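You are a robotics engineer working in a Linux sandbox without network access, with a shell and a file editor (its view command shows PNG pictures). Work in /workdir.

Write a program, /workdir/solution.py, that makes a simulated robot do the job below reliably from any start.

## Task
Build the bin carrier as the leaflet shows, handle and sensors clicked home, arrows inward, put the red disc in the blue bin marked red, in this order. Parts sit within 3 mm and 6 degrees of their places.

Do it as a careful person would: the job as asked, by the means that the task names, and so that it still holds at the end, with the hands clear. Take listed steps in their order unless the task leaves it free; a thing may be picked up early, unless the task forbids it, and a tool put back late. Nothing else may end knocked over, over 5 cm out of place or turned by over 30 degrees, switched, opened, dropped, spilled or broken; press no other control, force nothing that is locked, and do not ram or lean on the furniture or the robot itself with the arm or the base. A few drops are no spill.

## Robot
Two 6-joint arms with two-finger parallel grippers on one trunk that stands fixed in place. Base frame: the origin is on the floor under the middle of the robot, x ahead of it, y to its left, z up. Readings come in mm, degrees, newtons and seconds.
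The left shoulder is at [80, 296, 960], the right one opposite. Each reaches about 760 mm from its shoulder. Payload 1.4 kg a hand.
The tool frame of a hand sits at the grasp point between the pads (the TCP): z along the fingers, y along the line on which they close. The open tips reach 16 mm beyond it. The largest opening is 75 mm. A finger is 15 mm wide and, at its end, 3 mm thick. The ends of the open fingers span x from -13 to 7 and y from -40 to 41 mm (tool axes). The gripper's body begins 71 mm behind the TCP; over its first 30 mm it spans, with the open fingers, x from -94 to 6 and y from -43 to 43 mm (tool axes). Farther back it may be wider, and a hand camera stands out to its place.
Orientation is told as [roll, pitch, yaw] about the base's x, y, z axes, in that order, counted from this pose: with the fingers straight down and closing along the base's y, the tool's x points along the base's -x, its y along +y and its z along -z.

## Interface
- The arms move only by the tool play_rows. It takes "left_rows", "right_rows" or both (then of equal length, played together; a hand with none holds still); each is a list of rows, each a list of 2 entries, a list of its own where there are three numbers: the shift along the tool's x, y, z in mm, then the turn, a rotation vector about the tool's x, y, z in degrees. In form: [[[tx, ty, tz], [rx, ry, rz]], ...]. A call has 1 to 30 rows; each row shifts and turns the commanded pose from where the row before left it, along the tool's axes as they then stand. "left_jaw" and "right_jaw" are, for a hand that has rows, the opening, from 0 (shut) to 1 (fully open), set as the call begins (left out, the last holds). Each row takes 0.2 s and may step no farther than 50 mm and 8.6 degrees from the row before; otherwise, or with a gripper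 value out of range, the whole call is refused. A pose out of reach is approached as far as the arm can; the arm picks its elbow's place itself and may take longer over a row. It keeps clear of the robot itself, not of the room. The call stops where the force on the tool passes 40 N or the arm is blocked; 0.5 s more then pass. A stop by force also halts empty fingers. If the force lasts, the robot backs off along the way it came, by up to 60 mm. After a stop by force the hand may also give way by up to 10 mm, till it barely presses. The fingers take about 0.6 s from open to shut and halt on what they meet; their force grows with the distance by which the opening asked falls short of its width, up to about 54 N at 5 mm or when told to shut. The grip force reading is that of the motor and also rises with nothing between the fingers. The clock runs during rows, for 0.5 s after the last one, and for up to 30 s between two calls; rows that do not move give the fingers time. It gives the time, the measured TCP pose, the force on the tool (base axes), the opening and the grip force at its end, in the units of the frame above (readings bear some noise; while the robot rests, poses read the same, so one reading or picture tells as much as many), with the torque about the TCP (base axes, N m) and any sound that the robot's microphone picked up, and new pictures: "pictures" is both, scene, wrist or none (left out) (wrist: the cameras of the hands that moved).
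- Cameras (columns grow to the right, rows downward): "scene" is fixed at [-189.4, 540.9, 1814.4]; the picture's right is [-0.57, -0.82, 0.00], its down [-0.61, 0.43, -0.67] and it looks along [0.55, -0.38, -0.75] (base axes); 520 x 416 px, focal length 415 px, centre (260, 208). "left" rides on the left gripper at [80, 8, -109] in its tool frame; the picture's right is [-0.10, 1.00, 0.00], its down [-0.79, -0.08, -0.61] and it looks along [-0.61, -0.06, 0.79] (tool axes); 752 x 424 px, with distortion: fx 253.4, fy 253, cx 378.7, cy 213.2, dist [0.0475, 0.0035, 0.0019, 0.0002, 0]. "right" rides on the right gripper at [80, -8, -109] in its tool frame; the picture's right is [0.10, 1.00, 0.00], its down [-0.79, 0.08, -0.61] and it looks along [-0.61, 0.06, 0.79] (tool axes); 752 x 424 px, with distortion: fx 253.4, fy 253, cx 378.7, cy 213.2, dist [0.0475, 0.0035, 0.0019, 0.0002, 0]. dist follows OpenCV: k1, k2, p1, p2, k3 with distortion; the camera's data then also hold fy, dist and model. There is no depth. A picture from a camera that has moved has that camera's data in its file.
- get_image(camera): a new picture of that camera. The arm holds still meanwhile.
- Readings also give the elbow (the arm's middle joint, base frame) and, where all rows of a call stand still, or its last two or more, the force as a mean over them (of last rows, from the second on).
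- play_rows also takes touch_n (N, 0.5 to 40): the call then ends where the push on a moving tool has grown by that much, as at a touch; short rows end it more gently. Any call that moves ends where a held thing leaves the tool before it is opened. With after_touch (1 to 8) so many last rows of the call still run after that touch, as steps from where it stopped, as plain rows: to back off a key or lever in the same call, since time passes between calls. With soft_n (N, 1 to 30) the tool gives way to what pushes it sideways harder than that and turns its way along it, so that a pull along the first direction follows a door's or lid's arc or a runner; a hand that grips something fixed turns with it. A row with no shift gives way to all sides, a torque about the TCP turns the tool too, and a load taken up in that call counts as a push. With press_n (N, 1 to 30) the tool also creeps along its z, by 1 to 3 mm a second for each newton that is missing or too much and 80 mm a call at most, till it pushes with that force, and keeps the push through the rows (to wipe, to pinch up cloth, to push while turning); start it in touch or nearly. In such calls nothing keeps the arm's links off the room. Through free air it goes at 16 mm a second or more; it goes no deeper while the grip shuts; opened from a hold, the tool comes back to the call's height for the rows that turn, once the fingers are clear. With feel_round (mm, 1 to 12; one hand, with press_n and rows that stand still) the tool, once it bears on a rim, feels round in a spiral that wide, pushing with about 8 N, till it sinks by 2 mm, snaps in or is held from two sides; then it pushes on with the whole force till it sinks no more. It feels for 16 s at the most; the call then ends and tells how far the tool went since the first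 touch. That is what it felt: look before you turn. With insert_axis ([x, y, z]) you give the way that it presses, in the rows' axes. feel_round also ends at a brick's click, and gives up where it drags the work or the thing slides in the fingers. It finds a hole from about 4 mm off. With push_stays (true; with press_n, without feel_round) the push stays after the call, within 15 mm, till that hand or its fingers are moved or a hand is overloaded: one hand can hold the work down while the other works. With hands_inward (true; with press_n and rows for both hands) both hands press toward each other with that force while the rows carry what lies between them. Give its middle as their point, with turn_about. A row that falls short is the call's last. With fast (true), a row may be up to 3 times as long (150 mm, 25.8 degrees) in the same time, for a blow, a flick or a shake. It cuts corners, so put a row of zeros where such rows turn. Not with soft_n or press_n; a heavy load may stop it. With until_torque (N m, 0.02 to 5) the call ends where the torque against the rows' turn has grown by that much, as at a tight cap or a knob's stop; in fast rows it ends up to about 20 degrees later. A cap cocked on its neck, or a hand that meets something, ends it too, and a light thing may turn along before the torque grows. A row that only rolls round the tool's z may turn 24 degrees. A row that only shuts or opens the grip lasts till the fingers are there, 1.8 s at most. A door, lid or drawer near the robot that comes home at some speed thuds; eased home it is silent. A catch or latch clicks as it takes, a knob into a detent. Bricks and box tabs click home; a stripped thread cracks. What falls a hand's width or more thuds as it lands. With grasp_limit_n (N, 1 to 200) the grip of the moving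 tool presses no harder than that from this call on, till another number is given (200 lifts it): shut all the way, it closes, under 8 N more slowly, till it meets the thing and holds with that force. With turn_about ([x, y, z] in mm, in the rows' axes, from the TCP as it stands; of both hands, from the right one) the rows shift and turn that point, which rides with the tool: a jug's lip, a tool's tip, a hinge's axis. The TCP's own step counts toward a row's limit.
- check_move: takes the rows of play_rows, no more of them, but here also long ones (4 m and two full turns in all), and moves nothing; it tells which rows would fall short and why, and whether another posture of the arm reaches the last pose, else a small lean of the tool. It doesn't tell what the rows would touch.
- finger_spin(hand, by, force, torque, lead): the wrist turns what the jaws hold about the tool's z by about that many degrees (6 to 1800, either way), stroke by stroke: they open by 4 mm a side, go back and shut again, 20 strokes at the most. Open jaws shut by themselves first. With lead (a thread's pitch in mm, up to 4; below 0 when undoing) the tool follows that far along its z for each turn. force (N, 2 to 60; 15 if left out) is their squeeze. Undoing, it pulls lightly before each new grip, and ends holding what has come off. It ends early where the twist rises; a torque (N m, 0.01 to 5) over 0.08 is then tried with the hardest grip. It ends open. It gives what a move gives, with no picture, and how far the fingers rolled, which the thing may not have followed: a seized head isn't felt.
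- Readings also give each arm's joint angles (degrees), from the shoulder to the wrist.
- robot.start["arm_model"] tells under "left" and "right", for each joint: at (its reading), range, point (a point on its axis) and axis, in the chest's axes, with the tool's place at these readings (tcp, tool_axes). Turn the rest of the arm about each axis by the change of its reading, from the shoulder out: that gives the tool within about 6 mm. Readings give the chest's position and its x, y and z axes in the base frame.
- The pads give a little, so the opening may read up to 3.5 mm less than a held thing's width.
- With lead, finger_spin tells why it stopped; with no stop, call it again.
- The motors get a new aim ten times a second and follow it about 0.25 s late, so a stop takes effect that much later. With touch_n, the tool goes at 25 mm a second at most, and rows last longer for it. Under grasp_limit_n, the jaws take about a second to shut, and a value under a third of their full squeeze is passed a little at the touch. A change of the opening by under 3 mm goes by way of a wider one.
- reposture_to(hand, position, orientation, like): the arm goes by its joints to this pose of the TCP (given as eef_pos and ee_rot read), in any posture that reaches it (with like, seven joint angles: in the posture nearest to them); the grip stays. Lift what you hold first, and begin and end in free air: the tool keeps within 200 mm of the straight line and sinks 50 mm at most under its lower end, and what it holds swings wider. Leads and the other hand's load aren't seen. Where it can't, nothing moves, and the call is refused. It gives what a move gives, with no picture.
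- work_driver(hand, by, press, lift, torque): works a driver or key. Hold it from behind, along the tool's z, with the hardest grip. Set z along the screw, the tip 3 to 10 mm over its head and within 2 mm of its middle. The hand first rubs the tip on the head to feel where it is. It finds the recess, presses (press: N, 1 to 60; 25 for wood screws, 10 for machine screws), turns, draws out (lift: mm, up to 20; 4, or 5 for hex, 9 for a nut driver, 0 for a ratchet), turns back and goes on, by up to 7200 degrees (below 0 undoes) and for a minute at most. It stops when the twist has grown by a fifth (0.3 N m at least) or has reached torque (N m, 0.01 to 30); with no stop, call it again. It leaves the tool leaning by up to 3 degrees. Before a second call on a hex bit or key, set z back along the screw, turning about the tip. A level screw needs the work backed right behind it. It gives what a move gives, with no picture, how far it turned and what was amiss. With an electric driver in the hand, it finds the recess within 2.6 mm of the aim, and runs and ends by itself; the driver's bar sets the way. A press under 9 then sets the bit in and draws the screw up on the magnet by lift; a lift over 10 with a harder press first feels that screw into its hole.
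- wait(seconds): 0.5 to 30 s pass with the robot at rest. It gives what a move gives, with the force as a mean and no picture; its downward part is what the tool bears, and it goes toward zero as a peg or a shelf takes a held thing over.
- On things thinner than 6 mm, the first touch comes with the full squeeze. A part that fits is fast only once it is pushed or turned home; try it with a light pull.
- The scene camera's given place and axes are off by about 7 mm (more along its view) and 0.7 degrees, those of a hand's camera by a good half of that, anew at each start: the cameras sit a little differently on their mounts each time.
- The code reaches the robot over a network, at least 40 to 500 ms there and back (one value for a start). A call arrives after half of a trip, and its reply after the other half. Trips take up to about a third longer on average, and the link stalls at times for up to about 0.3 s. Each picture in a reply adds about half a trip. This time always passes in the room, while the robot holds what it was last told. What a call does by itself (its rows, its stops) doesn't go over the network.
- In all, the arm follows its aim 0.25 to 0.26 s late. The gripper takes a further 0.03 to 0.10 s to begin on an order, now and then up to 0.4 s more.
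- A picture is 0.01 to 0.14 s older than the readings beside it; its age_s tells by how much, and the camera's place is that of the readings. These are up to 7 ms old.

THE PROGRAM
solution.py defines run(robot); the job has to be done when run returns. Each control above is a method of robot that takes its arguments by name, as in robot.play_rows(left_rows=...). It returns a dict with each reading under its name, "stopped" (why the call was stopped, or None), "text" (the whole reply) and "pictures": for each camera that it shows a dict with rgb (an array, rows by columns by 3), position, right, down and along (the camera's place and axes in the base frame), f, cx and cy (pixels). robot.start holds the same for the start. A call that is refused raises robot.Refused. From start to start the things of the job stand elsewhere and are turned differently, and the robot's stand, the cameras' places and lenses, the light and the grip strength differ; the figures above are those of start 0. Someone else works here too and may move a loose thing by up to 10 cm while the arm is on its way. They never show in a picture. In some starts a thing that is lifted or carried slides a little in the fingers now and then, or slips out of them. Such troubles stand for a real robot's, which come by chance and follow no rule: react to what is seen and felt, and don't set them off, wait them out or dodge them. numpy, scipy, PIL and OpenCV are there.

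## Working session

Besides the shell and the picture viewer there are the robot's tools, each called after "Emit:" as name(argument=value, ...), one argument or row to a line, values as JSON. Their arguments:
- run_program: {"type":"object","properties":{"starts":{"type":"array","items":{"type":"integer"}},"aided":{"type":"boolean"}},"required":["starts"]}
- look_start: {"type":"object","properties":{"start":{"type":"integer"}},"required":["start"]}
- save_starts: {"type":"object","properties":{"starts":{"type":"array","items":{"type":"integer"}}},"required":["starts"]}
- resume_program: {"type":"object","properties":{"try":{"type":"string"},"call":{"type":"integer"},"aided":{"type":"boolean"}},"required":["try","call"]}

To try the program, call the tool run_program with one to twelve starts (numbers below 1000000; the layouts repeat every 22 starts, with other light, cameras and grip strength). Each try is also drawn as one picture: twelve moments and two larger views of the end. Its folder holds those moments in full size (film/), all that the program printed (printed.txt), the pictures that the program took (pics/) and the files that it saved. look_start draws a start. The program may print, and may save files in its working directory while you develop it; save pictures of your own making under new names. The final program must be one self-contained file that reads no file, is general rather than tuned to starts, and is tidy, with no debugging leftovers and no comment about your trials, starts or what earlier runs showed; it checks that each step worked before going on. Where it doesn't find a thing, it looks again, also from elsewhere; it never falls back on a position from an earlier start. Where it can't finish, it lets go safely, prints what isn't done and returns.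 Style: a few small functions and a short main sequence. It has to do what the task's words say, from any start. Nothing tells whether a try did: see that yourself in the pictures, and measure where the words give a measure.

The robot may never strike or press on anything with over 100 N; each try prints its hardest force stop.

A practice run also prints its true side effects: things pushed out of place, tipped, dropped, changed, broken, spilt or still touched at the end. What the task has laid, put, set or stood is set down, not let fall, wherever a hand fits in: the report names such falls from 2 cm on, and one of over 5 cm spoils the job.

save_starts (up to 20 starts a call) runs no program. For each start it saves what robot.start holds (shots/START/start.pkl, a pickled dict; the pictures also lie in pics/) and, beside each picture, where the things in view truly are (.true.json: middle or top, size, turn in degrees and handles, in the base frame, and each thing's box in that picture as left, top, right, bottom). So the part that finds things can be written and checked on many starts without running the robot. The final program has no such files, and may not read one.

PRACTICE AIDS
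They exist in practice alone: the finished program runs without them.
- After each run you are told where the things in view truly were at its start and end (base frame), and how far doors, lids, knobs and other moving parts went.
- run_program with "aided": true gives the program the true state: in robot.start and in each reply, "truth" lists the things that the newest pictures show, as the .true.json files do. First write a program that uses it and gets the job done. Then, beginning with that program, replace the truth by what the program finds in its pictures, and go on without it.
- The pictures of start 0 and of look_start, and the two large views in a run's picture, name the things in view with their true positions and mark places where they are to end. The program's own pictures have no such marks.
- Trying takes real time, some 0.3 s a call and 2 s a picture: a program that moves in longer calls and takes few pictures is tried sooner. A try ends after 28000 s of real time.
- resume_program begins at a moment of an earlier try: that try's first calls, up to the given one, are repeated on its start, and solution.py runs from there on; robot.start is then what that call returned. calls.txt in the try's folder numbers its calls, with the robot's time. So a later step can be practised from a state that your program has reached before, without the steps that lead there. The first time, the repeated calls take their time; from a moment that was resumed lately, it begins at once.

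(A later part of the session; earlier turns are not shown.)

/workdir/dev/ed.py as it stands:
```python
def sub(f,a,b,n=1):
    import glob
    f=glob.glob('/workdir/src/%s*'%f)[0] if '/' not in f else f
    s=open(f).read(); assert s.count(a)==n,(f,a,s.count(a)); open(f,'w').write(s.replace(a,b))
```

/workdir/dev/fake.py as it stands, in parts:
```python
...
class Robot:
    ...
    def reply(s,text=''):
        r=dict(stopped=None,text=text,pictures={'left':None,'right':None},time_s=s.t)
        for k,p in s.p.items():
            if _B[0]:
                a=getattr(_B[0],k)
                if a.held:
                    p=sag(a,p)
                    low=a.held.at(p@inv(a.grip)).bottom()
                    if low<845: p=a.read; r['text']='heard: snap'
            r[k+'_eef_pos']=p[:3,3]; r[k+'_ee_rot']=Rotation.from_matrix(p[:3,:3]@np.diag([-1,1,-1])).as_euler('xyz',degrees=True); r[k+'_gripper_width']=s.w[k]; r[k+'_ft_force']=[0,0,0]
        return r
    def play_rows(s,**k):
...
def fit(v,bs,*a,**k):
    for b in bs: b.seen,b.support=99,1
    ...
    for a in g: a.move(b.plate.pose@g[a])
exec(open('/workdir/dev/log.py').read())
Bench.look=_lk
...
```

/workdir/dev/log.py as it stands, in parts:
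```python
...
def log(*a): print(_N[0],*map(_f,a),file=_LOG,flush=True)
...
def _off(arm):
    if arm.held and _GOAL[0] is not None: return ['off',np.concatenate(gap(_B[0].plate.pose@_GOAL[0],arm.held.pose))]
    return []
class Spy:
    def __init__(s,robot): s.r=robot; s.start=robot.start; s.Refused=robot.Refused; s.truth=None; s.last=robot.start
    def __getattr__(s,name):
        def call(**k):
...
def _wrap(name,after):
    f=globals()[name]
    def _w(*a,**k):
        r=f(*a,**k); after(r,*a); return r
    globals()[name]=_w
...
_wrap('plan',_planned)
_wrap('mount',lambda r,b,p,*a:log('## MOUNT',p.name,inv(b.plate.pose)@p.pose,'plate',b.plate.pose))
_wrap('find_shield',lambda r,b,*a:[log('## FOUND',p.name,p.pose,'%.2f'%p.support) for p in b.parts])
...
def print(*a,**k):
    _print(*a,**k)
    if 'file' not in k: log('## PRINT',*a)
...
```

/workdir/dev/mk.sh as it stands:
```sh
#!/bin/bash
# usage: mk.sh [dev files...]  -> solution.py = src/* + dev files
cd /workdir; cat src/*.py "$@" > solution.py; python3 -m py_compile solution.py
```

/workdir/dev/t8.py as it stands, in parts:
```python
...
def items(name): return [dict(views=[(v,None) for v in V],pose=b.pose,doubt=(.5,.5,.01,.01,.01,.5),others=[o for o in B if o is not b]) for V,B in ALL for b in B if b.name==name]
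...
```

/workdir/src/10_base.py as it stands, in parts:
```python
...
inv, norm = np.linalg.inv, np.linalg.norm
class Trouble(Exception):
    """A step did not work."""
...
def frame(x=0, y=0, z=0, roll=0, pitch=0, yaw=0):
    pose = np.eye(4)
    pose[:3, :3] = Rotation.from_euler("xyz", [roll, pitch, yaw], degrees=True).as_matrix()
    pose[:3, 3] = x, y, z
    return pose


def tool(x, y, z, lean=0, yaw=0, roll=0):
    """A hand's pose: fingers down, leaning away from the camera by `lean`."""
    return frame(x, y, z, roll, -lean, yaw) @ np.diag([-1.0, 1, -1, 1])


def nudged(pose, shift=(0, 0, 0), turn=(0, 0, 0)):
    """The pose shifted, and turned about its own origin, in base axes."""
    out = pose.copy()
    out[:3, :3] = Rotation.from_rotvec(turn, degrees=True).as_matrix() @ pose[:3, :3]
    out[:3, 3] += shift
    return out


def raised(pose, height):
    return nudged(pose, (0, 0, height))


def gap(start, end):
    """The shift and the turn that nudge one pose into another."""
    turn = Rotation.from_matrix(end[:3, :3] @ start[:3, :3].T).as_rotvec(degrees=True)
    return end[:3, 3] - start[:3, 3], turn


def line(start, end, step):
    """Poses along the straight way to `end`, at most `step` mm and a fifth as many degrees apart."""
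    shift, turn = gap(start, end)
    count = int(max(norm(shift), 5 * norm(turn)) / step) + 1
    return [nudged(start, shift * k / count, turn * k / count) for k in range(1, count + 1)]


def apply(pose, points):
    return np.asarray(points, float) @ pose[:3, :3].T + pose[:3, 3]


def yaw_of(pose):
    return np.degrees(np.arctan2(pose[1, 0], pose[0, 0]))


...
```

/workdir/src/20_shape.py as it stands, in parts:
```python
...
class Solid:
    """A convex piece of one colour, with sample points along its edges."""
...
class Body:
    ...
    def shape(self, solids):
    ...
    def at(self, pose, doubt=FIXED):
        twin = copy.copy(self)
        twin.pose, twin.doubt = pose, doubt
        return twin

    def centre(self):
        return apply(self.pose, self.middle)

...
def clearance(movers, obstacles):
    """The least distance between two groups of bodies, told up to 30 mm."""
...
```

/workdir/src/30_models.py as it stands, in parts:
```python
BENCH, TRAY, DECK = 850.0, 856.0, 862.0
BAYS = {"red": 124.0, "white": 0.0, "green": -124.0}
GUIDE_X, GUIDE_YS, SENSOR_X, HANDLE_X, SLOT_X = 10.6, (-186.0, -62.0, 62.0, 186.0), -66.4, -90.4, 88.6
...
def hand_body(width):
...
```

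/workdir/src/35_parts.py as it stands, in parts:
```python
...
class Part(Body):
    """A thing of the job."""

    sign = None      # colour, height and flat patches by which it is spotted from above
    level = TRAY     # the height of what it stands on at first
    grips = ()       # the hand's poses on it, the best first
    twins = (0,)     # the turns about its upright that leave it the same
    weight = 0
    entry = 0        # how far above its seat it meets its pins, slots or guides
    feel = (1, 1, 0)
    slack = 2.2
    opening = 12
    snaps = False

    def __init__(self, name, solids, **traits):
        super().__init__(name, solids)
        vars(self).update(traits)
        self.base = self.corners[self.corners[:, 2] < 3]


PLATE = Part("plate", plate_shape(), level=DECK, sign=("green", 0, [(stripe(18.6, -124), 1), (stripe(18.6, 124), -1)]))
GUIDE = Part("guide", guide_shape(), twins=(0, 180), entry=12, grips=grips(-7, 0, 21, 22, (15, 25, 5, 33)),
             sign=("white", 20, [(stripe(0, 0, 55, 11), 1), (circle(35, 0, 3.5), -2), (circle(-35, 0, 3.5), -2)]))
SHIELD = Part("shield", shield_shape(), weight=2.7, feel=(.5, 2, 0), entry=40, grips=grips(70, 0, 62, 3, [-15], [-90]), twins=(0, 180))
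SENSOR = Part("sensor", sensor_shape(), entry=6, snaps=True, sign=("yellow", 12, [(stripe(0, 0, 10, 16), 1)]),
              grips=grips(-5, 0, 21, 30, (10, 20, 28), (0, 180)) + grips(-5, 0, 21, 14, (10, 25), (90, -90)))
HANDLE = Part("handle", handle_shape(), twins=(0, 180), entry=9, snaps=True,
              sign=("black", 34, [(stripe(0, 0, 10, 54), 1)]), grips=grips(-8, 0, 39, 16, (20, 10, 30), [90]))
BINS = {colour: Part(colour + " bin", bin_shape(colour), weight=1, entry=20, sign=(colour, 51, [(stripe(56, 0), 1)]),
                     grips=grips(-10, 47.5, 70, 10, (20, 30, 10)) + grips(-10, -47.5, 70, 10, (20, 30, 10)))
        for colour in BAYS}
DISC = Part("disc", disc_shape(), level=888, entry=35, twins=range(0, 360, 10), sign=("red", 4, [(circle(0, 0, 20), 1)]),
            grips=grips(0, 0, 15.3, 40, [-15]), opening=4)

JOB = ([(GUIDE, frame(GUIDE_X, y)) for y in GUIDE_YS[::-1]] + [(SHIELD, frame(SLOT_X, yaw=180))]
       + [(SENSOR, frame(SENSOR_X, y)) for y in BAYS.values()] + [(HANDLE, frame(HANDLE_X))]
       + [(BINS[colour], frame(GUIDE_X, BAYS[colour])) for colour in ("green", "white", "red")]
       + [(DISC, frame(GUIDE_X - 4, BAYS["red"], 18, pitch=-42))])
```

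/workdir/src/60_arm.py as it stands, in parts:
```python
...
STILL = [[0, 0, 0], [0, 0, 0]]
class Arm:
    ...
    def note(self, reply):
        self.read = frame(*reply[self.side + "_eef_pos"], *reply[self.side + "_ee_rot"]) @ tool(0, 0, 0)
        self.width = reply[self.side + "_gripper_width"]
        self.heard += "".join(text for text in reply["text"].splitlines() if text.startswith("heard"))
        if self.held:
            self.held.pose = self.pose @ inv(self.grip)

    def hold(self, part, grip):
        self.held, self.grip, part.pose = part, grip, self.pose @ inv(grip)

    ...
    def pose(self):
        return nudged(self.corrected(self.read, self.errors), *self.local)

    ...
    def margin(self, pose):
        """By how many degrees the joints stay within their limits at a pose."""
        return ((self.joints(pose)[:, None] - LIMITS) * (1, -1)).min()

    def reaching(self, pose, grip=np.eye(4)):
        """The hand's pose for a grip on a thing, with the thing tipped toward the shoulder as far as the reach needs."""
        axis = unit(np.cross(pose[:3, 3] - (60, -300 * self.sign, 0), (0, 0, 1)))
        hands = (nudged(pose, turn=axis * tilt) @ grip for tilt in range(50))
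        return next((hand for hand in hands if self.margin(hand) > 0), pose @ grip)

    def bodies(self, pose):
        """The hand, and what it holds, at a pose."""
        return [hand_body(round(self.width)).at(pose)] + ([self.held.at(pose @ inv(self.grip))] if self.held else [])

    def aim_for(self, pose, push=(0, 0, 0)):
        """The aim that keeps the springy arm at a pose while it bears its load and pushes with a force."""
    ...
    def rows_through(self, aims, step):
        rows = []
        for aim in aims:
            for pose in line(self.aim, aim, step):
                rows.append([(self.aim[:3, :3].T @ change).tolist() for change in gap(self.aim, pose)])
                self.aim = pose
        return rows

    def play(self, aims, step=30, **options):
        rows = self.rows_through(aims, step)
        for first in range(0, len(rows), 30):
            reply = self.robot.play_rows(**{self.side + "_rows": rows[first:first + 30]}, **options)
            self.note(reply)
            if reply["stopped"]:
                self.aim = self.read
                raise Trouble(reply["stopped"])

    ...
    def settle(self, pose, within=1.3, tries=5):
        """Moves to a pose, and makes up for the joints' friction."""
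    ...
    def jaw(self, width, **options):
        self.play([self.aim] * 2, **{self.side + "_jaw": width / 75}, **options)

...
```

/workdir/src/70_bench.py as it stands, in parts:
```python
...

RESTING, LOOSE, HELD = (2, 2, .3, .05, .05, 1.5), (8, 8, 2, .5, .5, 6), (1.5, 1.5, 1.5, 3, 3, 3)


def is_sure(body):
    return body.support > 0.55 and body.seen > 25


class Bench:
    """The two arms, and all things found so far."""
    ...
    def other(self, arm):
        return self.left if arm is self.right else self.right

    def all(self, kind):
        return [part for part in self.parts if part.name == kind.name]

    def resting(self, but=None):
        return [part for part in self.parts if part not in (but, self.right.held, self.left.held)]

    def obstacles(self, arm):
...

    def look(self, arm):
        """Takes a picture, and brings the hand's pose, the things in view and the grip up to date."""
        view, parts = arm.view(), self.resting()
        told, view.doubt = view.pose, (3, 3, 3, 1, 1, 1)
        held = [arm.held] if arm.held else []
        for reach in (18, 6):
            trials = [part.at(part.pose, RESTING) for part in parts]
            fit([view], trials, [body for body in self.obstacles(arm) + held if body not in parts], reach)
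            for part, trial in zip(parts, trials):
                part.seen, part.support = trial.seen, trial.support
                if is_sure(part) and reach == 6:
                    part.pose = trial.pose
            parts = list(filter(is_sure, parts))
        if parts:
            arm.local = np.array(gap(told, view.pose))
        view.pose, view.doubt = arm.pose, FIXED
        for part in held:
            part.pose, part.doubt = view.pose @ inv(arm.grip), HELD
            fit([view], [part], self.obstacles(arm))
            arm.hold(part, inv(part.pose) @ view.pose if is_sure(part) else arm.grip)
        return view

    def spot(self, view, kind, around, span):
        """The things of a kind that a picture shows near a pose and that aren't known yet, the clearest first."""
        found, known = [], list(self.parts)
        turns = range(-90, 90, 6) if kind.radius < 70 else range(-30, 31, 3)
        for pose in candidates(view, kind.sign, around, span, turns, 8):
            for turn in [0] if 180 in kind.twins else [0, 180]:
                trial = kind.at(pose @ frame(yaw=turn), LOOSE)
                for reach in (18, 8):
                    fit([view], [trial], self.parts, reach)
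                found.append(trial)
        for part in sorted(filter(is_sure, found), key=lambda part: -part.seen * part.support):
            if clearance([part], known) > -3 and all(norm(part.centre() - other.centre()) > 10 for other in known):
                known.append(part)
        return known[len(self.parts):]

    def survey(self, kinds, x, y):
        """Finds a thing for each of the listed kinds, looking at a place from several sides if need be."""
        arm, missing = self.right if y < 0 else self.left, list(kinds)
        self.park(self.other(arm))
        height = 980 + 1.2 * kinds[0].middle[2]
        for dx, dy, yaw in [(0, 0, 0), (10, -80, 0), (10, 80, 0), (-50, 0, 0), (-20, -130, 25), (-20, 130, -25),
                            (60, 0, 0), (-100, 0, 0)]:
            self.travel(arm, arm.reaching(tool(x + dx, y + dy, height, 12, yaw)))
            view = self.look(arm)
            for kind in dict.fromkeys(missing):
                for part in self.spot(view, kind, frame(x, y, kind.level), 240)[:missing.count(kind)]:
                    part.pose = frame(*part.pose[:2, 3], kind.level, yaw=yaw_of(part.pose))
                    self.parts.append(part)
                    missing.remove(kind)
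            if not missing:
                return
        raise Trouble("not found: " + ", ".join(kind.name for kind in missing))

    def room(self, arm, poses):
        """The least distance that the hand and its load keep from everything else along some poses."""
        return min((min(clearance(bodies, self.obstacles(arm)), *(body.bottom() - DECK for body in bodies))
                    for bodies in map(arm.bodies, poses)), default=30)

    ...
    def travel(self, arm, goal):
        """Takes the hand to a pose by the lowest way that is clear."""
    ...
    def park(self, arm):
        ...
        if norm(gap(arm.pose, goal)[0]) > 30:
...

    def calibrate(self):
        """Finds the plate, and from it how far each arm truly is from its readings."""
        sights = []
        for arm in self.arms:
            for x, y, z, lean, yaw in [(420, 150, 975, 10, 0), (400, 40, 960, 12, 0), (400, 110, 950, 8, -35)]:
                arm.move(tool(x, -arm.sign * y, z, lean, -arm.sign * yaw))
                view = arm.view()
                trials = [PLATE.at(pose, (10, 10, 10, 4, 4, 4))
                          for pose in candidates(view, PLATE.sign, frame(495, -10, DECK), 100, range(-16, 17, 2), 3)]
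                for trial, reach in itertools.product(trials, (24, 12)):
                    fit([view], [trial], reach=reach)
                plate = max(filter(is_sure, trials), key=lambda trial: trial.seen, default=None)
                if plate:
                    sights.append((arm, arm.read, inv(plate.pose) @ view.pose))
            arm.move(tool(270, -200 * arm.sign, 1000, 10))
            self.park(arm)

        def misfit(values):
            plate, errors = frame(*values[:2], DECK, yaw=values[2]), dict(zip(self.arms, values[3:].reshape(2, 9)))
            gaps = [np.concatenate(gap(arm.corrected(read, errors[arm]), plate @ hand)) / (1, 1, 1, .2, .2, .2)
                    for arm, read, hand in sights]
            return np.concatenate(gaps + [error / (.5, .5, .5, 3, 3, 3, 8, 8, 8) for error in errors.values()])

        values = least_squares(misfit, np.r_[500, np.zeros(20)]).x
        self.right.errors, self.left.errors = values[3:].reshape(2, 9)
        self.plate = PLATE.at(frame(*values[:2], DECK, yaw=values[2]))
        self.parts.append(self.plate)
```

```bash
cd /workdir && cp -r src dev/src_v2 && rm src/80_work.py && cat > src/75_plate.py <<'EOF'


# ---------------------------------------------------------------- moving the plate

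def slide_plate(bench, grips, goal):
    """Slides the plate to a pose with the two hands that bear on it at `grips`."""
    plate, force = bench.plate, 6.0
    for _ in range(40):
        spots = np.array([[grip[:2, 3], arm.pose[:2, 3]] for arm, grip in grips.items()])
        (own, true), middle = spots[1] - spots[0], spots.mean(0)
        yaw = np.degrees(np.arctan2(*true[::-1]) - np.arctan2(*own[::-1]))
        before, plate.pose = plate.pose, frame(*middle[1], DECK, yaw=yaw) @ frame(*-middle[0])
        ways = {arm: gap(plate.pose @ grip, goal @ grip)[0] for arm, grip in grips.items()}
        longest = max(map(norm, ways.values()))
        if max(abs(way[0]) for way in ways.values()) < 5:
            break
        force = np.clip(force + 0.12 * (10 - norm(gap(before, plate.pose)[0])), 3, 22)
        ahead = line(plate.pose, goal, 20)[0]
        bench.play_both({arm: arm.aim_for(ahead @ grip, force * ways[arm] / longest) for arm, grip in grips.items()})
    bench.play_both({arm: arm.aim_for(arm.pose) for arm in grips})


def draw_plate(bench):
    """Draws the plate near by two of its pins, so that both arms reach all over it."""
    plate = bench.plate
    grips = {arm: tool(GUIDE_X - 39, -186 * arm.sign, 20, 18) for arm in bench.arms}
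    for arm, grip in grips.items():
        approach(bench, arm, plate, grip, 24)
        arm.jaw(0)
        if abs(arm.width - 5.5) > 2.5:
            raise Trouble("the fingers missed a pin of the plate")
    slide_plate(bench, grips, frame(388, np.clip(plate.pose[1, 3], -20, -8), DECK))
    for arm in grips:
        release(arm)
        bench.look(arm)


def return_plate(bench, home):
    """Pushes the plate back to where it lay."""
    plate = bench.plate
    grips = {arm: tool(-114, -186 * arm.sign, 8, 35) for arm in bench.arms}
    for arm, grip in grips.items():
        approach(bench, arm, plate, nudged(grip, (-7, 0, 0)), 0)
    slide_plate(bench, grips, frame(home[0, 3] - 15, plate.pose[1, 3], DECK, yaw=yaw_of(home) / 2))
    for arm in grips:
        arm.move(nudged(arm.pose, (-25, 0, 15)))
EOF
cat > src/80_work.py <<'EOF'


# ---------------------------------------------------------------- choosing grips

Move = collections.namedtuple("Move", "ease arm part grip source place")


def ease(bench, arm, part, grip, pose):
    """How well a hand gets at a part at a pose (below 0: not at all), and that pose turned to suit the hand."""
    best = -np.inf, pose
    for twin in sorted((pose @ frame(yaw=turn) for turn in part.twins), key=lambda twin: -twin[0, 0]):
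        hand = twin @ grip.pose
        score = min(arm.margin(hand), arm.margin(raised(hand, 30)), 12) / 4
        if score > best[0]:
            score = min(score, clearance([hand_body(grip.width + 12).at(hand)], bench.resting(but=part)))
            best = max(best, (score, twin), key=lambda option: option[0])
    return best


def best_move(bench, part, source, place):
    """The easiest way to take a part from a pose to a place of the plate in one grip."""
    moves, goal = [], bench.plate.pose @ place
    for arm, grip in itertools.product(bench.arms, part.grips):
        (there, start), (here, end) = (ease(bench, arm, part, grip, pose) for pose in (source, goal))
        moves.append(Move(min(there, here), arm, part, grip, start, inv(bench.plate.pose) @ end))
    return max(moves, key=lambda move: move.ease)


def plan(bench, kind, seat):
    """The next move toward a seat: straight there, or else to a free spot of the plate for a new grip."""
    parts = sorted(bench.all(kind), key=lambda part: norm(part.centre() - bench.plate.centre()))
    best = max((best_move(bench, part, part.pose, seat) for part in parts), key=lambda move: move.ease)
    part = parts[0]
    for yaw, y in itertools.product((0, 45, -45, 90, -90), (0, -124, 124)):
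        spot = frame(GUIDE_X, y, yaw=yaw)
        if best.ease < 1 and clearance([part.at(bench.plate.pose @ spot)], bench.resting(but=part)) > 5:
            first = best_move(bench, part, part.pose, spot)
            second = best_move(bench, part, bench.plate.pose @ spot, seat)
            best = max(best, first._replace(ease=min(first.ease, second.ease) - 1), key=lambda move: move.ease)
    if best.ease < -3:
        raise Trouble("no way to get at the " + kind.name)
    return best


# ---------------------------------------------------------------- handling parts

def approach(bench, arm, part, grip, opening):
    """Looks at a part from just above, and brings the fingers down around it."""
    arm.jaw(opening)
    bench.travel(arm, arm.reaching(raised(part.pose @ grip, part.hover)))
    bench.look(arm)
    if part.sign and not is_sure(part):
        raise Trouble(f"the {part.name} is not where it was")
    arm.settle(arm.reaching(raised(part.pose @ grip, part.hover - 10)), 2.5)
    arm.settle(arm.reaching(part.pose @ grip))


def pinch(bench, arm, part, grip):
    approach(bench, arm, part, grip.pose, grip.width + part.opening)
    arm.jaw(0)
    if abs(arm.width - grip.width) > 3 or arm.width < 1.5:
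        raise Trouble(f"the fingers missed the {part.name}")
    bench.look(arm)
    arm.hold(part, inv(part.pose) @ arm.pose)


def release(arm):
    """Eases off, opens the fingers and lifts them clear."""
    hover, arm.held = (arm.held or Part).hover, None
    arm.move(arm.pose)
    arm.jaw(min(arm.width + 12, 75))
    arm.move(arm.reaching(raised(arm.pose, hover)), 15)


def offsets(part, pose):
    """How far the corners of a part's underside are from where they would be at a pose."""
    return apply(part.pose, part.base) - apply(pose, part.base)


def dab(arm, goal, sunk=-np.inf):
    """Sets the held part down lightly, again and again, till it lands right on a pose or sinks below it."""
    aim = raised(goal, -5)
    for count in range(7):
        arm.play([arm.aim_for(raised(aim, 11) @ arm.grip)] * 2 + [arm.aim_for(aim @ arm.grip, (0, 0, -1))], 6)
        misses = offsets(arm.held, goal)
        if misses[:, 2].max() < sunk or norm(misses[:, :2], axis=1).max() < arm.held.play * (1 + count / 6):
            break
        aim = nudged(aim, -0.7 * misses.mean(0) * (1, 1, 0), 0.7 * gap(arm.held.pose, goal)[1])
    return aim


def engage(arm, goal):
    """Lands the held part on its pins or guides at a pose, and presses; tells whether it went in."""
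    aim, arm.heard = dab(arm, goal, -3), arm.heard
    for force in (15, 25) if arm.held.snaps else [3]:
        arm.move(aim @ arm.grip, 8, (0, 0, -force))
        if "snap" in arm.heard if arm.held.snaps else offsets(arm.held, goal)[:, 2].max() < -3.5:
            return True
    return False


def lower(bench, arm, place):
    """Lets the held part down on a place of the plate; tells whether it got there."""
    if arm.held.entry > 15:
        arm.settle(raised(bench.plate.pose @ place, arm.held.entry - 12) @ arm.grip)
        bench.look(arm)
    goal = bench.plate.pose @ place
    aim = dab(arm, goal)
    if offsets(arm.held, goal)[:, 2].max() > 2:
        arm.move(aim @ arm.grip, 8, (0, 0, -6))
    return offsets(arm.held, goal)[:, 2].mean() < 3


def put(bench, arm, place, look):
    """Brings the held part home at its place of the plate, trying a little to each side if it doesn't go in."""
    part, arm.heard = arm.held, ""
    for aside in [(0, 0), (0, 0), (0, 1), (0, -1), (1, 0), (-1, 0), (1, 2), (-1, -2), (-1, 2), (1, -2), (2, 0), (-2, 0)]:
        arm.move(raised(bench.plate.pose @ place, part.entry + 7) @ arm.grip, 15)
        look(arm)
        if (engage(arm, nudged(bench.plate.pose @ place, (*np.multiply(aside, part.feel), part.entry)))
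                and (part.snaps or lower(bench, arm, place))):
            return
    raise Trouble(f"the {part.name} does not go in")


def lay(bench, arm, place):
    """Sets the held part down where nothing has to fit."""
    for height in (arm.held.hover, arm.held.hover / 2):
        arm.settle(raised(bench.plate.pose @ place, height) @ arm.grip, 2)
        bench.look(arm)
    arm.settle(bench.plate.pose @ place @ arm.grip)


def carry(bench, move, fits):
    """Takes a part to a place of the plate, lets go and looks where it is."""
    _, arm, part, grip, part.pose, place = move
    bench.park(bench.other(arm))
    pinch(bench, arm, part, grip)
    arm.move(raised(arm.pose, 25), 15)
    bench.travel(arm, raised(bench.plate.pose @ place, part.entry + 15 if fits else part.hover) @ arm.grip)
    if fits:
        put(bench, arm, place, bench.look)
    else:
        lay(bench, arm, place)
    release(arm)
    part.pose, part.doubt = bench.plate.pose @ place, RESTING
    bench.look(arm)


def install(bench, kind, seat):
    for _ in range(8):
        move = plan(bench, kind, seat)
        part, final = move.part, norm(move.place[:3, 3] - seat[:3, 3]) < 1
        try:
            carry(bench, move, final and kind.entry)
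            if kind is DISC and final:
                return
            if not is_sure(part):
                raise Trouble(f"the {part.name} is not where it was put")
            if final and norm(offsets(part, bench.plate.pose @ move.place).mean(0)) < SLACK:
                return bench.mount(part)
        except Trouble as trouble:
            print("Trying again:", trouble)
            if move.arm.held and move.arm.width > 1.5:
                raise
            release(move.arm)
            bench.find_again(part)
    raise Trouble(f"the {kind.name} could not be put in its place")


# ---------------------------------------------------------------- the shield

def find_shield(bench):
    """The shield stands in holders behind the bins."""
    bins = [part for part in bench.parts if "bin" in part.name]
    x, y, _ = np.median([part.centre() for part in bins], axis=0)
    for dx, dy in [(0, 0), (20, -60), (20, 60), (-40, 0)]:
        bench.travel(bench.left, tool(x + dx, y + dy, 1030, 20))
        view = bench.look(bench.left)
        trials = [SHIELD.at(part.pose @ frame(117, aside), (4, 6, .3, .1, .1, 1))
                  for part in bins for aside in (-137, 0, 137)]
        for trial, reach in itertools.product(trials, (8, 4)):
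            fit([view], [trial], bench.parts, reach)
        shield = max(trials, key=lambda trial: trial.seen * (trial.support + 0.3))
        if shield.support > 0.4:
            return bench.parts.append(shield.at(shield.pose, RESTING))
    raise Trouble("not found: shield")


def squared(grip):
    """A grip on the shield as the pads force it: flat between them."""
    lean = np.degrees(np.arctan2(-grip[1, 2], -grip[2, 2]))
    return tool(0, grip[1, 3], grip[2, 3], lean, -90)


def lift_shield(bench, arm, shield):
    """Draws the shield straight up out of its holders, first bringing their tray within reach."""
    pinch(bench, arm, shield, shield.grips[0])
    stand = shield.pose
    arm.hold(shield, squared(arm.grip))
    drawn = next((way for way in range(35) if arm.margin(nudged(stand, (-way, 0, 14), (0, -1.5, 0)) @ arm.grip) > 0), 35)
    for part in bench.parts:
        if "bin" in part.name:
            part.pose = nudged(part.pose, (-drawn, 0, 0))
    for height, tries in [(0, 6), (0, 2), (8, 2), (16, 2), (24, 2), (32, 2), (45, 2), (100, 2)]:
        arm.settle(arm.reaching(nudged(stand, (-drawn, 0, height)), arm.grip), 3, tries)
        bench.look(arm)


def watch_shield(bench, arm):
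    """The holding hand sees the shield edge on, so the other hand looks where its end is."""
    bench.look(arm)
    view, shield = bench.look(bench.other(arm)), arm.held
    trials = [shield.at(shield.pose @ frame(y=aside), (2, 6, 6, 3, .5, .3)) for aside in (0, -8, 8, -16, 16)]
    for trial in trials:
        fit([view], [trial], bench.resting() + arm.bodies(arm.pose)[:1])
    best = max(trials, key=lambda trial: trial.seen * trial.support)
    if best.support > 0.4:
        arm.hold(shield, squared(inv(best.pose) @ arm.pose))


def install_shield(bench, kind, seat):
    arm, watcher = bench.left, bench.right
    shield, = bench.all(kind)
    bench.park(watcher)
    lift_shield(bench, arm, shield)
    bench.travel(arm, arm.reaching(frame(430, 330, 965), arm.grip))
    bench.travel(arm, arm.reaching(raised(bench.plate.pose @ seat, kind.entry + 15), arm.grip))
    watcher.jaw(0)
    bench.travel(watcher, bench.plate.pose @ tool(-20, -120, 170, 45, 25))
    put(bench, arm, seat, functools.partial(watch_shield, bench))
    release(arm)
    shield.pose = bench.plate.pose @ seat
    bench.look(watcher)
    bench.mount(shield)


# ---------------------------------------------------------------- the job

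def run(robot):
    bench = Bench(robot)
    for arm in bench.arms:
        arm.move(tool(arm.pose[0, 3] - 25, arm.pose[1, 3], 1000, 8))
        arm.jaw(0)
    bench.calibrate()
    home = bench.plate.pose
    bench.survey([GUIDE] * 4 + [SENSOR] * 3 + [DISC, HANDLE], 410, -470)
    bench.survey([BINS[colour] for colour in ("red", "green", "white")], 420, 430)
    find_shield(bench)
    draw_plate(bench)
    for kind, seat in JOB:
        (install_shield if kind is SHIELD else install)(bench, kind, seat)
    for arm in bench.arms:
        bench.park(arm)
    return_plate(bench, home)
    for arm in bench.arms:
        bench.park(arm)
EOF
cat > /tmp/e.py <<'EOF'
import sys; sys.path.insert(0,'/workdir/dev')
from ed import sub
sub('80','''    aim, arm.heard = dab(arm, goal, -3), arm.heard
''','''    aim = dab(arm, goal, -3)
''')
sub('35','''    feel = (1, 1, 0)
    slack = 2.2
    opening = 12
''','''    play = 0.9
    feel = (1.2, 1.2)
    hover = 32
    opening = 16
''')
sub('35','weight=2.7, feel=(.5, 2, 0), entry=40,','weight=2.7, feel=(1.5, 1.5), play=1.5, entry=40, hover=72, opening=30,')
sub('35','entry=6, snaps=True,','entry=6, snaps=True, play=0.5, feel=(0.9, 0.8),')
sub('35','entry=9, snaps=True,','entry=9, snaps=True, play=0.6, feel=(0.9, 0.8),')
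sub('35','weight=1, entry=20,','weight=1, entry=20, hover=40,')
sub('35','level=888, entry=35, twins=range(0, 360, 10)','level=888, hover=50, twins=range(0, 360, 45)')
sub('35','grips=grips(0, 0, 15.3, 40, [-15]), opening=4)','grips=grips(-3.6, 0, 16, 39, [10]))')
sub('35','frame(GUIDE_X - 4, BAYS["red"], 18, pitch=-42)','frame(GUIDE_X - 2, BAYS["red"] + 4.5, 14, 0, -17, 90)')
sub('70','''RESTING, LOOSE, HELD = (2, 2, .3, .05, .05, 1.5), (8, 8, 2, .5, .5, 6), (1.5, 1.5, 1.5, 3, 3, 3)
''','''RESTING, LOOSE, HELD = (2, 2, .3, .05, .05, 1.5), (8, 8, 2, .5, .5, 6), (1.5, 1.5, 1.5, 3, 3, 3)
ASKEW = (4, 4, 4, 5, 5, 5)
SLACK = 2.2
''')
sub('70','trials = [part.at(part.pose, RESTING) for part in parts]','trials = [copy.copy(part) for part in parts]')
sub('70','''            part.pose, part.doubt = view.pose @ inv(arm.grip), HELD
            fit([view], [part], self.obstacles(arm))
            arm.hold(part, inv(part.pose) @ view.pose if is_sure(part) else arm.grip)
''','''            trial = part.at(view.pose @ inv(arm.grip), HELD)
            fit([view], [trial], self.obstacles(arm))
            part.seen, part.support = trial.seen, trial.support
            arm.hold(part, inv(trial.pose) @ view.pose if is_sure(trial) else arm.grip)
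''')
sub('70','def spot(self, view, kind, around, span):','def spot(self, view, kind, around, doubt):')
sub('70','around, span, turns, 8)','around, 240, turns, 8)')
sub('70','frame(yaw=turn), LOOSE)','frame(yaw=turn), doubt)')
sub('70','def survey(self, kinds, x, y):','def survey(self, kinds, x, y, doubt=LOOSE):')
sub('70','''kind.level), 240)[:missing.count(kind)]:
                    part.pose = frame(*part.pose[:2, 3], kind.level, yaw=yaw_of(part.pose))
''','''kind.level), doubt)[:missing.count(kind)]:
                    if doubt is LOOSE:
                        part = kind.at(frame(*part.pose[:2, 3], kind.level, yaw=yaw_of(part.pose)), RESTING)
''')
sub('70','''    def room(self, arm, poses):''','''    def find_again(self, part):
        self.parts.remove(part)
        self.survey([part], *np.clip(part.centre()[:2], (330, -600), (480, 600)), ASKEW)

    def mount(self, part):
        """From now on the part counts as a piece of the plate."""
        place = inv(self.plate.pose) @ part.pose
        self.plate.shape(self.plate.solids + [Solid(apply(place, solid.corners), *solid.style) for solid in part.solids])
        self.parts.remove(part)

    def play_both(self, aims):
        rows = {arm.side + "_rows": arm.rows_through([aim], 12) for arm, aim in aims.items()}
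        count = max(map(len, rows.values()))
        reply = self.robot.play_rows(**{key: some + [STILL] * (count - len(some)) for key, some in rows.items()})
        for arm in aims:
            arm.note(reply)

    def room(self, arm, poses):''')
sub('70','self.plate = PLATE.at(frame(*values[:2], DECK, yaw=values[2]))','self.plate = PLATE.at(frame(*values[:2], DECK, yaw=values[2]), RESTING)')
sub('60','''            if reply["stopped"]:
                self.aim = self.read
                raise''','''            if reply["stopped"]:
                raise''')
sub('60','''        if self.held:
            self.held.pose = self.pose @ inv(self.grip)

''','''        if reply.get("stopped"):
            self.aim = self.read
        if self.held:
            self.held.pose = self.pose @ inv(self.grip)

''')
sub('/workdir/dev/log.py',"_wrap('mount',lambda r,b,p,*a:log('## MOUNT',p.name,inv(b.plate.pose)@p.pose,'plate',b.plate.pose))","""_mount=Bench.mount
def _spymount(b,p): log('## MOUNT',p.name,inv(b.plate.pose)@p.pose,'%.2f'%p.support,'plate',b.plate.pose); _mount(b,p)
Bench.mount=_spymount
_wrap('watch_shield',lambda r,b,arm:log('## WATCH',arm.grip,*_off(arm)))""")
sub('/workdir/dev/log.py',"            s.last=r\n","            if 'time_s' in r: s.last=r\n")
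EOF
python3 /tmp/e.py; sed -i "s/if low<845: p=a.read; r\['text'\]='heard: snap'/if low<845: p=a.read; r['text']='heard: snap'/" dev/fake.py; python3 dev/fake.py 1; grep '##' /tmp/fake/log.txt | cut -c1-200 | tail -32
```

```text
time 441.199999999991 calls 266 cpu 10.912378758
8 ## FOUND handle <385.0 -618.0 856.0 0.0 0.0 85.0> 1.00
8 ## FOUND red bin <456.0 558.0 856.0 0.0 0.0 -2.0> 0.00
8 ## FOUND green bin <447.0 284.0 856.0 0.0 0.0 -2.0> 0.00
8 ## FOUND white bin <451.0 421.0 856.0 0.0 0.0 -2.0> 0.00
8 ## FOUND shield <569.0 417.0 856.0 0.0 0.0 -2.0> 0.00
26 ## PLAN t=40 cpu=2 2.0 right guide [<-7.0 0.0 21.0 0.0 -15.0 0.0> 22] <411.0 -286.0 856.0 0.0 0.0 -5.0> <10.6 0.0 0.0 0.0 0.0 0.0>
40 ## PLAN t=58 cpu=2 3.0 left guide [<-7.0 0.0 21.0 0.0 -15.0 0.0> 22] <408.6 -15.0 862.0 0.0 0.0 0.0> <10.6 186.0 0.0 0.0 0.0 0.0>
56 ## MOUNT guide <10.6 186.0 0.0 0.0 0.0 0.0> 1.00 plate <398.0 -15.0 862.0 0.0 0.0 0.0>
56 ## PLAN t=83 cpu=3 3.0 right guide [<-7.0 0.0 21.0 0.0 -15.0 0.0> 22] <407.0 -338.0 856.0 0.0 0.0 -5.0> <10.6 62.0 0.0 0.0 0.0 0.0>
72 ## MOUNT guide <10.6 62.0 0.0 0.0 0.0 0.0> 1.00 plate <398.0 -15.0 862.0 0.0 0.0 0.0>
72 ## PLAN t=108 cpu=3 3.0 right guide [<-7.0 0.0 21.0 0.0 -15.0 0.0> 22] <403.0 -390.0 856.0 0.0 0.0 -5.0> <10.6 -62.0 0.0 0.0 0.0 0.0>
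87 ## MOUNT guide <10.6 -62.0 0.0 0.0 0.0 0.0> 1.00 plate <398.0 -15.0 862.0 0.0 0.0 0.0>
87 ## PLAN t=131 cpu=4 3.0 right guide [<-7.0 0.0 21.0 0.0 -15.0 0.0> 22] <399.0 -442.0 856.0 0.0 0.0 -5.0> <10.6 -186.0 0.0 0.0 0.0 0.0>
102 ## MOUNT guide <10.6 -186.0 0.0 0.0 0.0 0.0> 1.00 plate <398.0 -15.0 862.0 0.0 0.0 0.0>
102 ## SHIELD
122 ## WATCH <0.0 -70.0 62.0 0.0 15.3 -90.0> off [-0.7 0.6 46.5 0.1 0.1 -0.0]
130 ## MOUNT shield <88.6 0.0 0.0 0.0 0.0 180.0> 1.00 plate <398.0 -15.0 862.0 0.0 0.0 0.0>
130 ## PLAN t=201 cpu=5 3.0 right sensor [<-5.0 0.0 21.0 0.0 -20.0 0.0> 30] <348.0 -495.0 856.0 0.0 0.0 -5.0> <-66.4 124.0 0.0 0.0 0.0 0.0>
146 ## MOUNT sensor <-66.4 124.0 0.0 0.0 0.0 0.0> 1.00 plate <398.0 -15.0 862.0 0.0 0.0 0.0>
146 ## PLAN t=233 cpu=6 3.0 right sensor [<-5.0 0.0 21.0 0.0 -10.0 0.0> 30] <394.0 -499.0 856.0 0.0 0.0 -5.0> <-66.4 0.0 0.0 0.0 0.0 0.0>
160 ## MOUNT sensor <-66.4 0.0 0.0 0.0 0.0 0.0> 1.00 plate <398.0 -15.0 862.0 0.0 0.0 0.0>
160 ## PLAN t=259 cpu=6 3.0 right sensor [<-5.0 0.0 21.0 0.0 -10.0 0.0> 30] <440.0 -502.0 856.0 0.0 0.0 -5.0> <-66.4 -124.0 0.0 0.0 0.0 0.0>
173 ## MOUNT sensor <-66.4 -124.0 0.0 0.0 0.0 0.0> 1.00 plate <398.0 -15.0 862.0 0.0 0.0 0.0>
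173 ## PLAN t=280 cpu=7 3.0 right handle [<-0.0 -8.0 39.0 0.0 -20.0 90.0> 16] <385.0 -618.0 856.0 0.0 0.0 -95.0> <-90.4 0.0 0.0 0.0 0.0 0.0>
187 ## MOUNT handle <-90.4 0.0 0.0 0.0 0.0 0.0> 1.00 plate <398.0 -15.0 862.0 0.0 0.0 0.0>
187 ## PLAN t=305 cpu=8 3.0 left green bin [<-10.0 47.5 70.0 0.0 -30.0 0.0> 10] <437.0 284.0 856.0 0.0 0.0 -2.0> <10.6 -124.0 0.0 0.0 0.0 0.0>
205 ## MOUNT green bin <10.6 -124.0 0.0 0.0 0.0 0.0> 1.00 plate <398.0 -15.0 862.0 0.0 0.0 0.0>
205 ## PLAN t=335 cpu=8 3.0 left white bin [<-10.0 47.5 70.0 0.0 -20.0 0.0> 10] <441.0 421.0 856.0 0.0 0.0 -2.0> <10.6 0.0 0.0 0.0 0.0 0.0>
221 ## MOUNT white bin <10.6 0.0 0.0 0.0 0.0 0.0> 1.00 plate <398.0 -15.0 862.0 0.0 0.0 0.0>
221 ## PLAN t=362 cpu=9 3.0 left red bin [<-10.0 47.5 70.0 0.0 -20.0 0.0> 10] <446.0 558.0 856.0 0.0 0.0 -2.0> <10.6 124.0 0.0 0.0 0.0 0.0>
237 ## MOUNT red bin <10.6 124.0 0.0 0.0 0.0 0.0> 1.00 plate <398.0 -15.0 862.0 0.0 0.0 0.0>
237 ## PLAN t=388 cpu=10 3.0 right disc [<-3.6 0.0 16.0 0.0 -10.0 0.0> 39] <389.0 -563.0 888.0 0.0 0.0 -5.0> <8.6 128.5 14.0 0.0 -17.0 90.0>
```

```bash
cd /workdir && tail -42 /tmp/fake/log.txt | cut -c1-150 | awk 'NR%2==0'; dev/mk.sh dev/log.py
```

```text
228     install.carry.travel l <398.5 156.6 967.0 0.0 -20.0 -0.0> w 10 F [0 0 0] off [-0.1 0.1 34.9 0.0 0.0 -0.0]
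230     put.engage.dab l <396.8 157.2 944.3 0.3 -19.4 -0.1> w 10 F [0 0 0] off [-2.6 1.0 12.0 0.2 0.6 -0.0]
232     lower.settle.move l <398.5 156.6 940.0 0.0 -20.0 -0.0> w 10 F [0 0 0] off [-0.1 0.1 7.9 0.0 0.0 -0.0]
234     put.lower.dab l <398.0 156.8 924.1 0.1 -19.8 -0.0> w 10 F [0 0 0] off [-0.9 0.4 -8.0 0.1 0.2 -0.0]
236     carry.release.jaw l <398.0 156.8 924.1 0.1 -19.8 -0.0> w 22.0 F [0 0 0]
237 ## MOUNT red bin <10.6 124.0 0.0 0.0 0.0 0.0> 1.00 plate <398.0 -15.0 862.0 0.0 0.0 0.0>
238     carry.park.travel l <270.0 330.0 1000.0 -0.0 -10.0 0.0> w 22.0 F [0 0 0]
240     pinch.approach.travel r <385.4 -562.7 954.0 0.0 -10.0 -5.0> w 55.0 F [0 0 0]
242     approach.settle.move r <385.4 -562.7 904.0 0.0 -10.0 -5.0> w 55.0 F [0 0 0]
244     install.carry.move r <385.4 -562.7 929.0 0.0 -10.0 -5.0> w 39 F [0 0 0] off [-17.6 -676.5 37.0 -12.9 14.1 -94.2]
246     lay.settle.move r <406.6 105.4 940.2 0.0 -27.0 90.0> w 39 F [0 0 0] off [0.0 -0.0 50.0 0.0 0.0 -0.0]
248     lay.settle.move r <406.6 105.4 890.2 0.0 -27.0 90.0> w 39 F [0 0 0] off [0.0 -0.0 -0.0 0.0 0.0 -0.0]
250     carry.release.jaw r <406.6 105.4 890.2 0.0 -27.0 90.0> w 51.0 F [0 0 0]
252     park.travel r <270.0 -330.0 1000.0 0.0 -10.0 0.0> w 51.0 F [0 0 0]
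254     return_plate.approach.travel r <277.0 -201.0 902.0 0.0 -35.0 0.0> w 39 F [0 0 0]
256     approach.settle.move r <277.0 -201.0 870.0 0.0 -35.0 0.0> w 39 F [0 0 0]
258     return_plate.approach.travel l <277.0 171.0 902.0 -0.0 -35.0 0.0> w 39 F [0 0 0]
260     approach.settle.move l <277.0 171.0 870.0 -0.0 -35.0 0.0> w 39 F [0 0 0]
262     return_plate.slide_plate.move l <405.6 167.3 870.0 -0.0 -35.0 2.0> w 39 F [0 0 0]
264     return_plate.move l <380.6 167.3 885.0 -0.0 -35.0 2.0> w 39 F [0 0 0]
266     park.travel l <270.0 330.0 1000.0 -0.0 -10.0 0.0> w 39 F [0 0 0]
```

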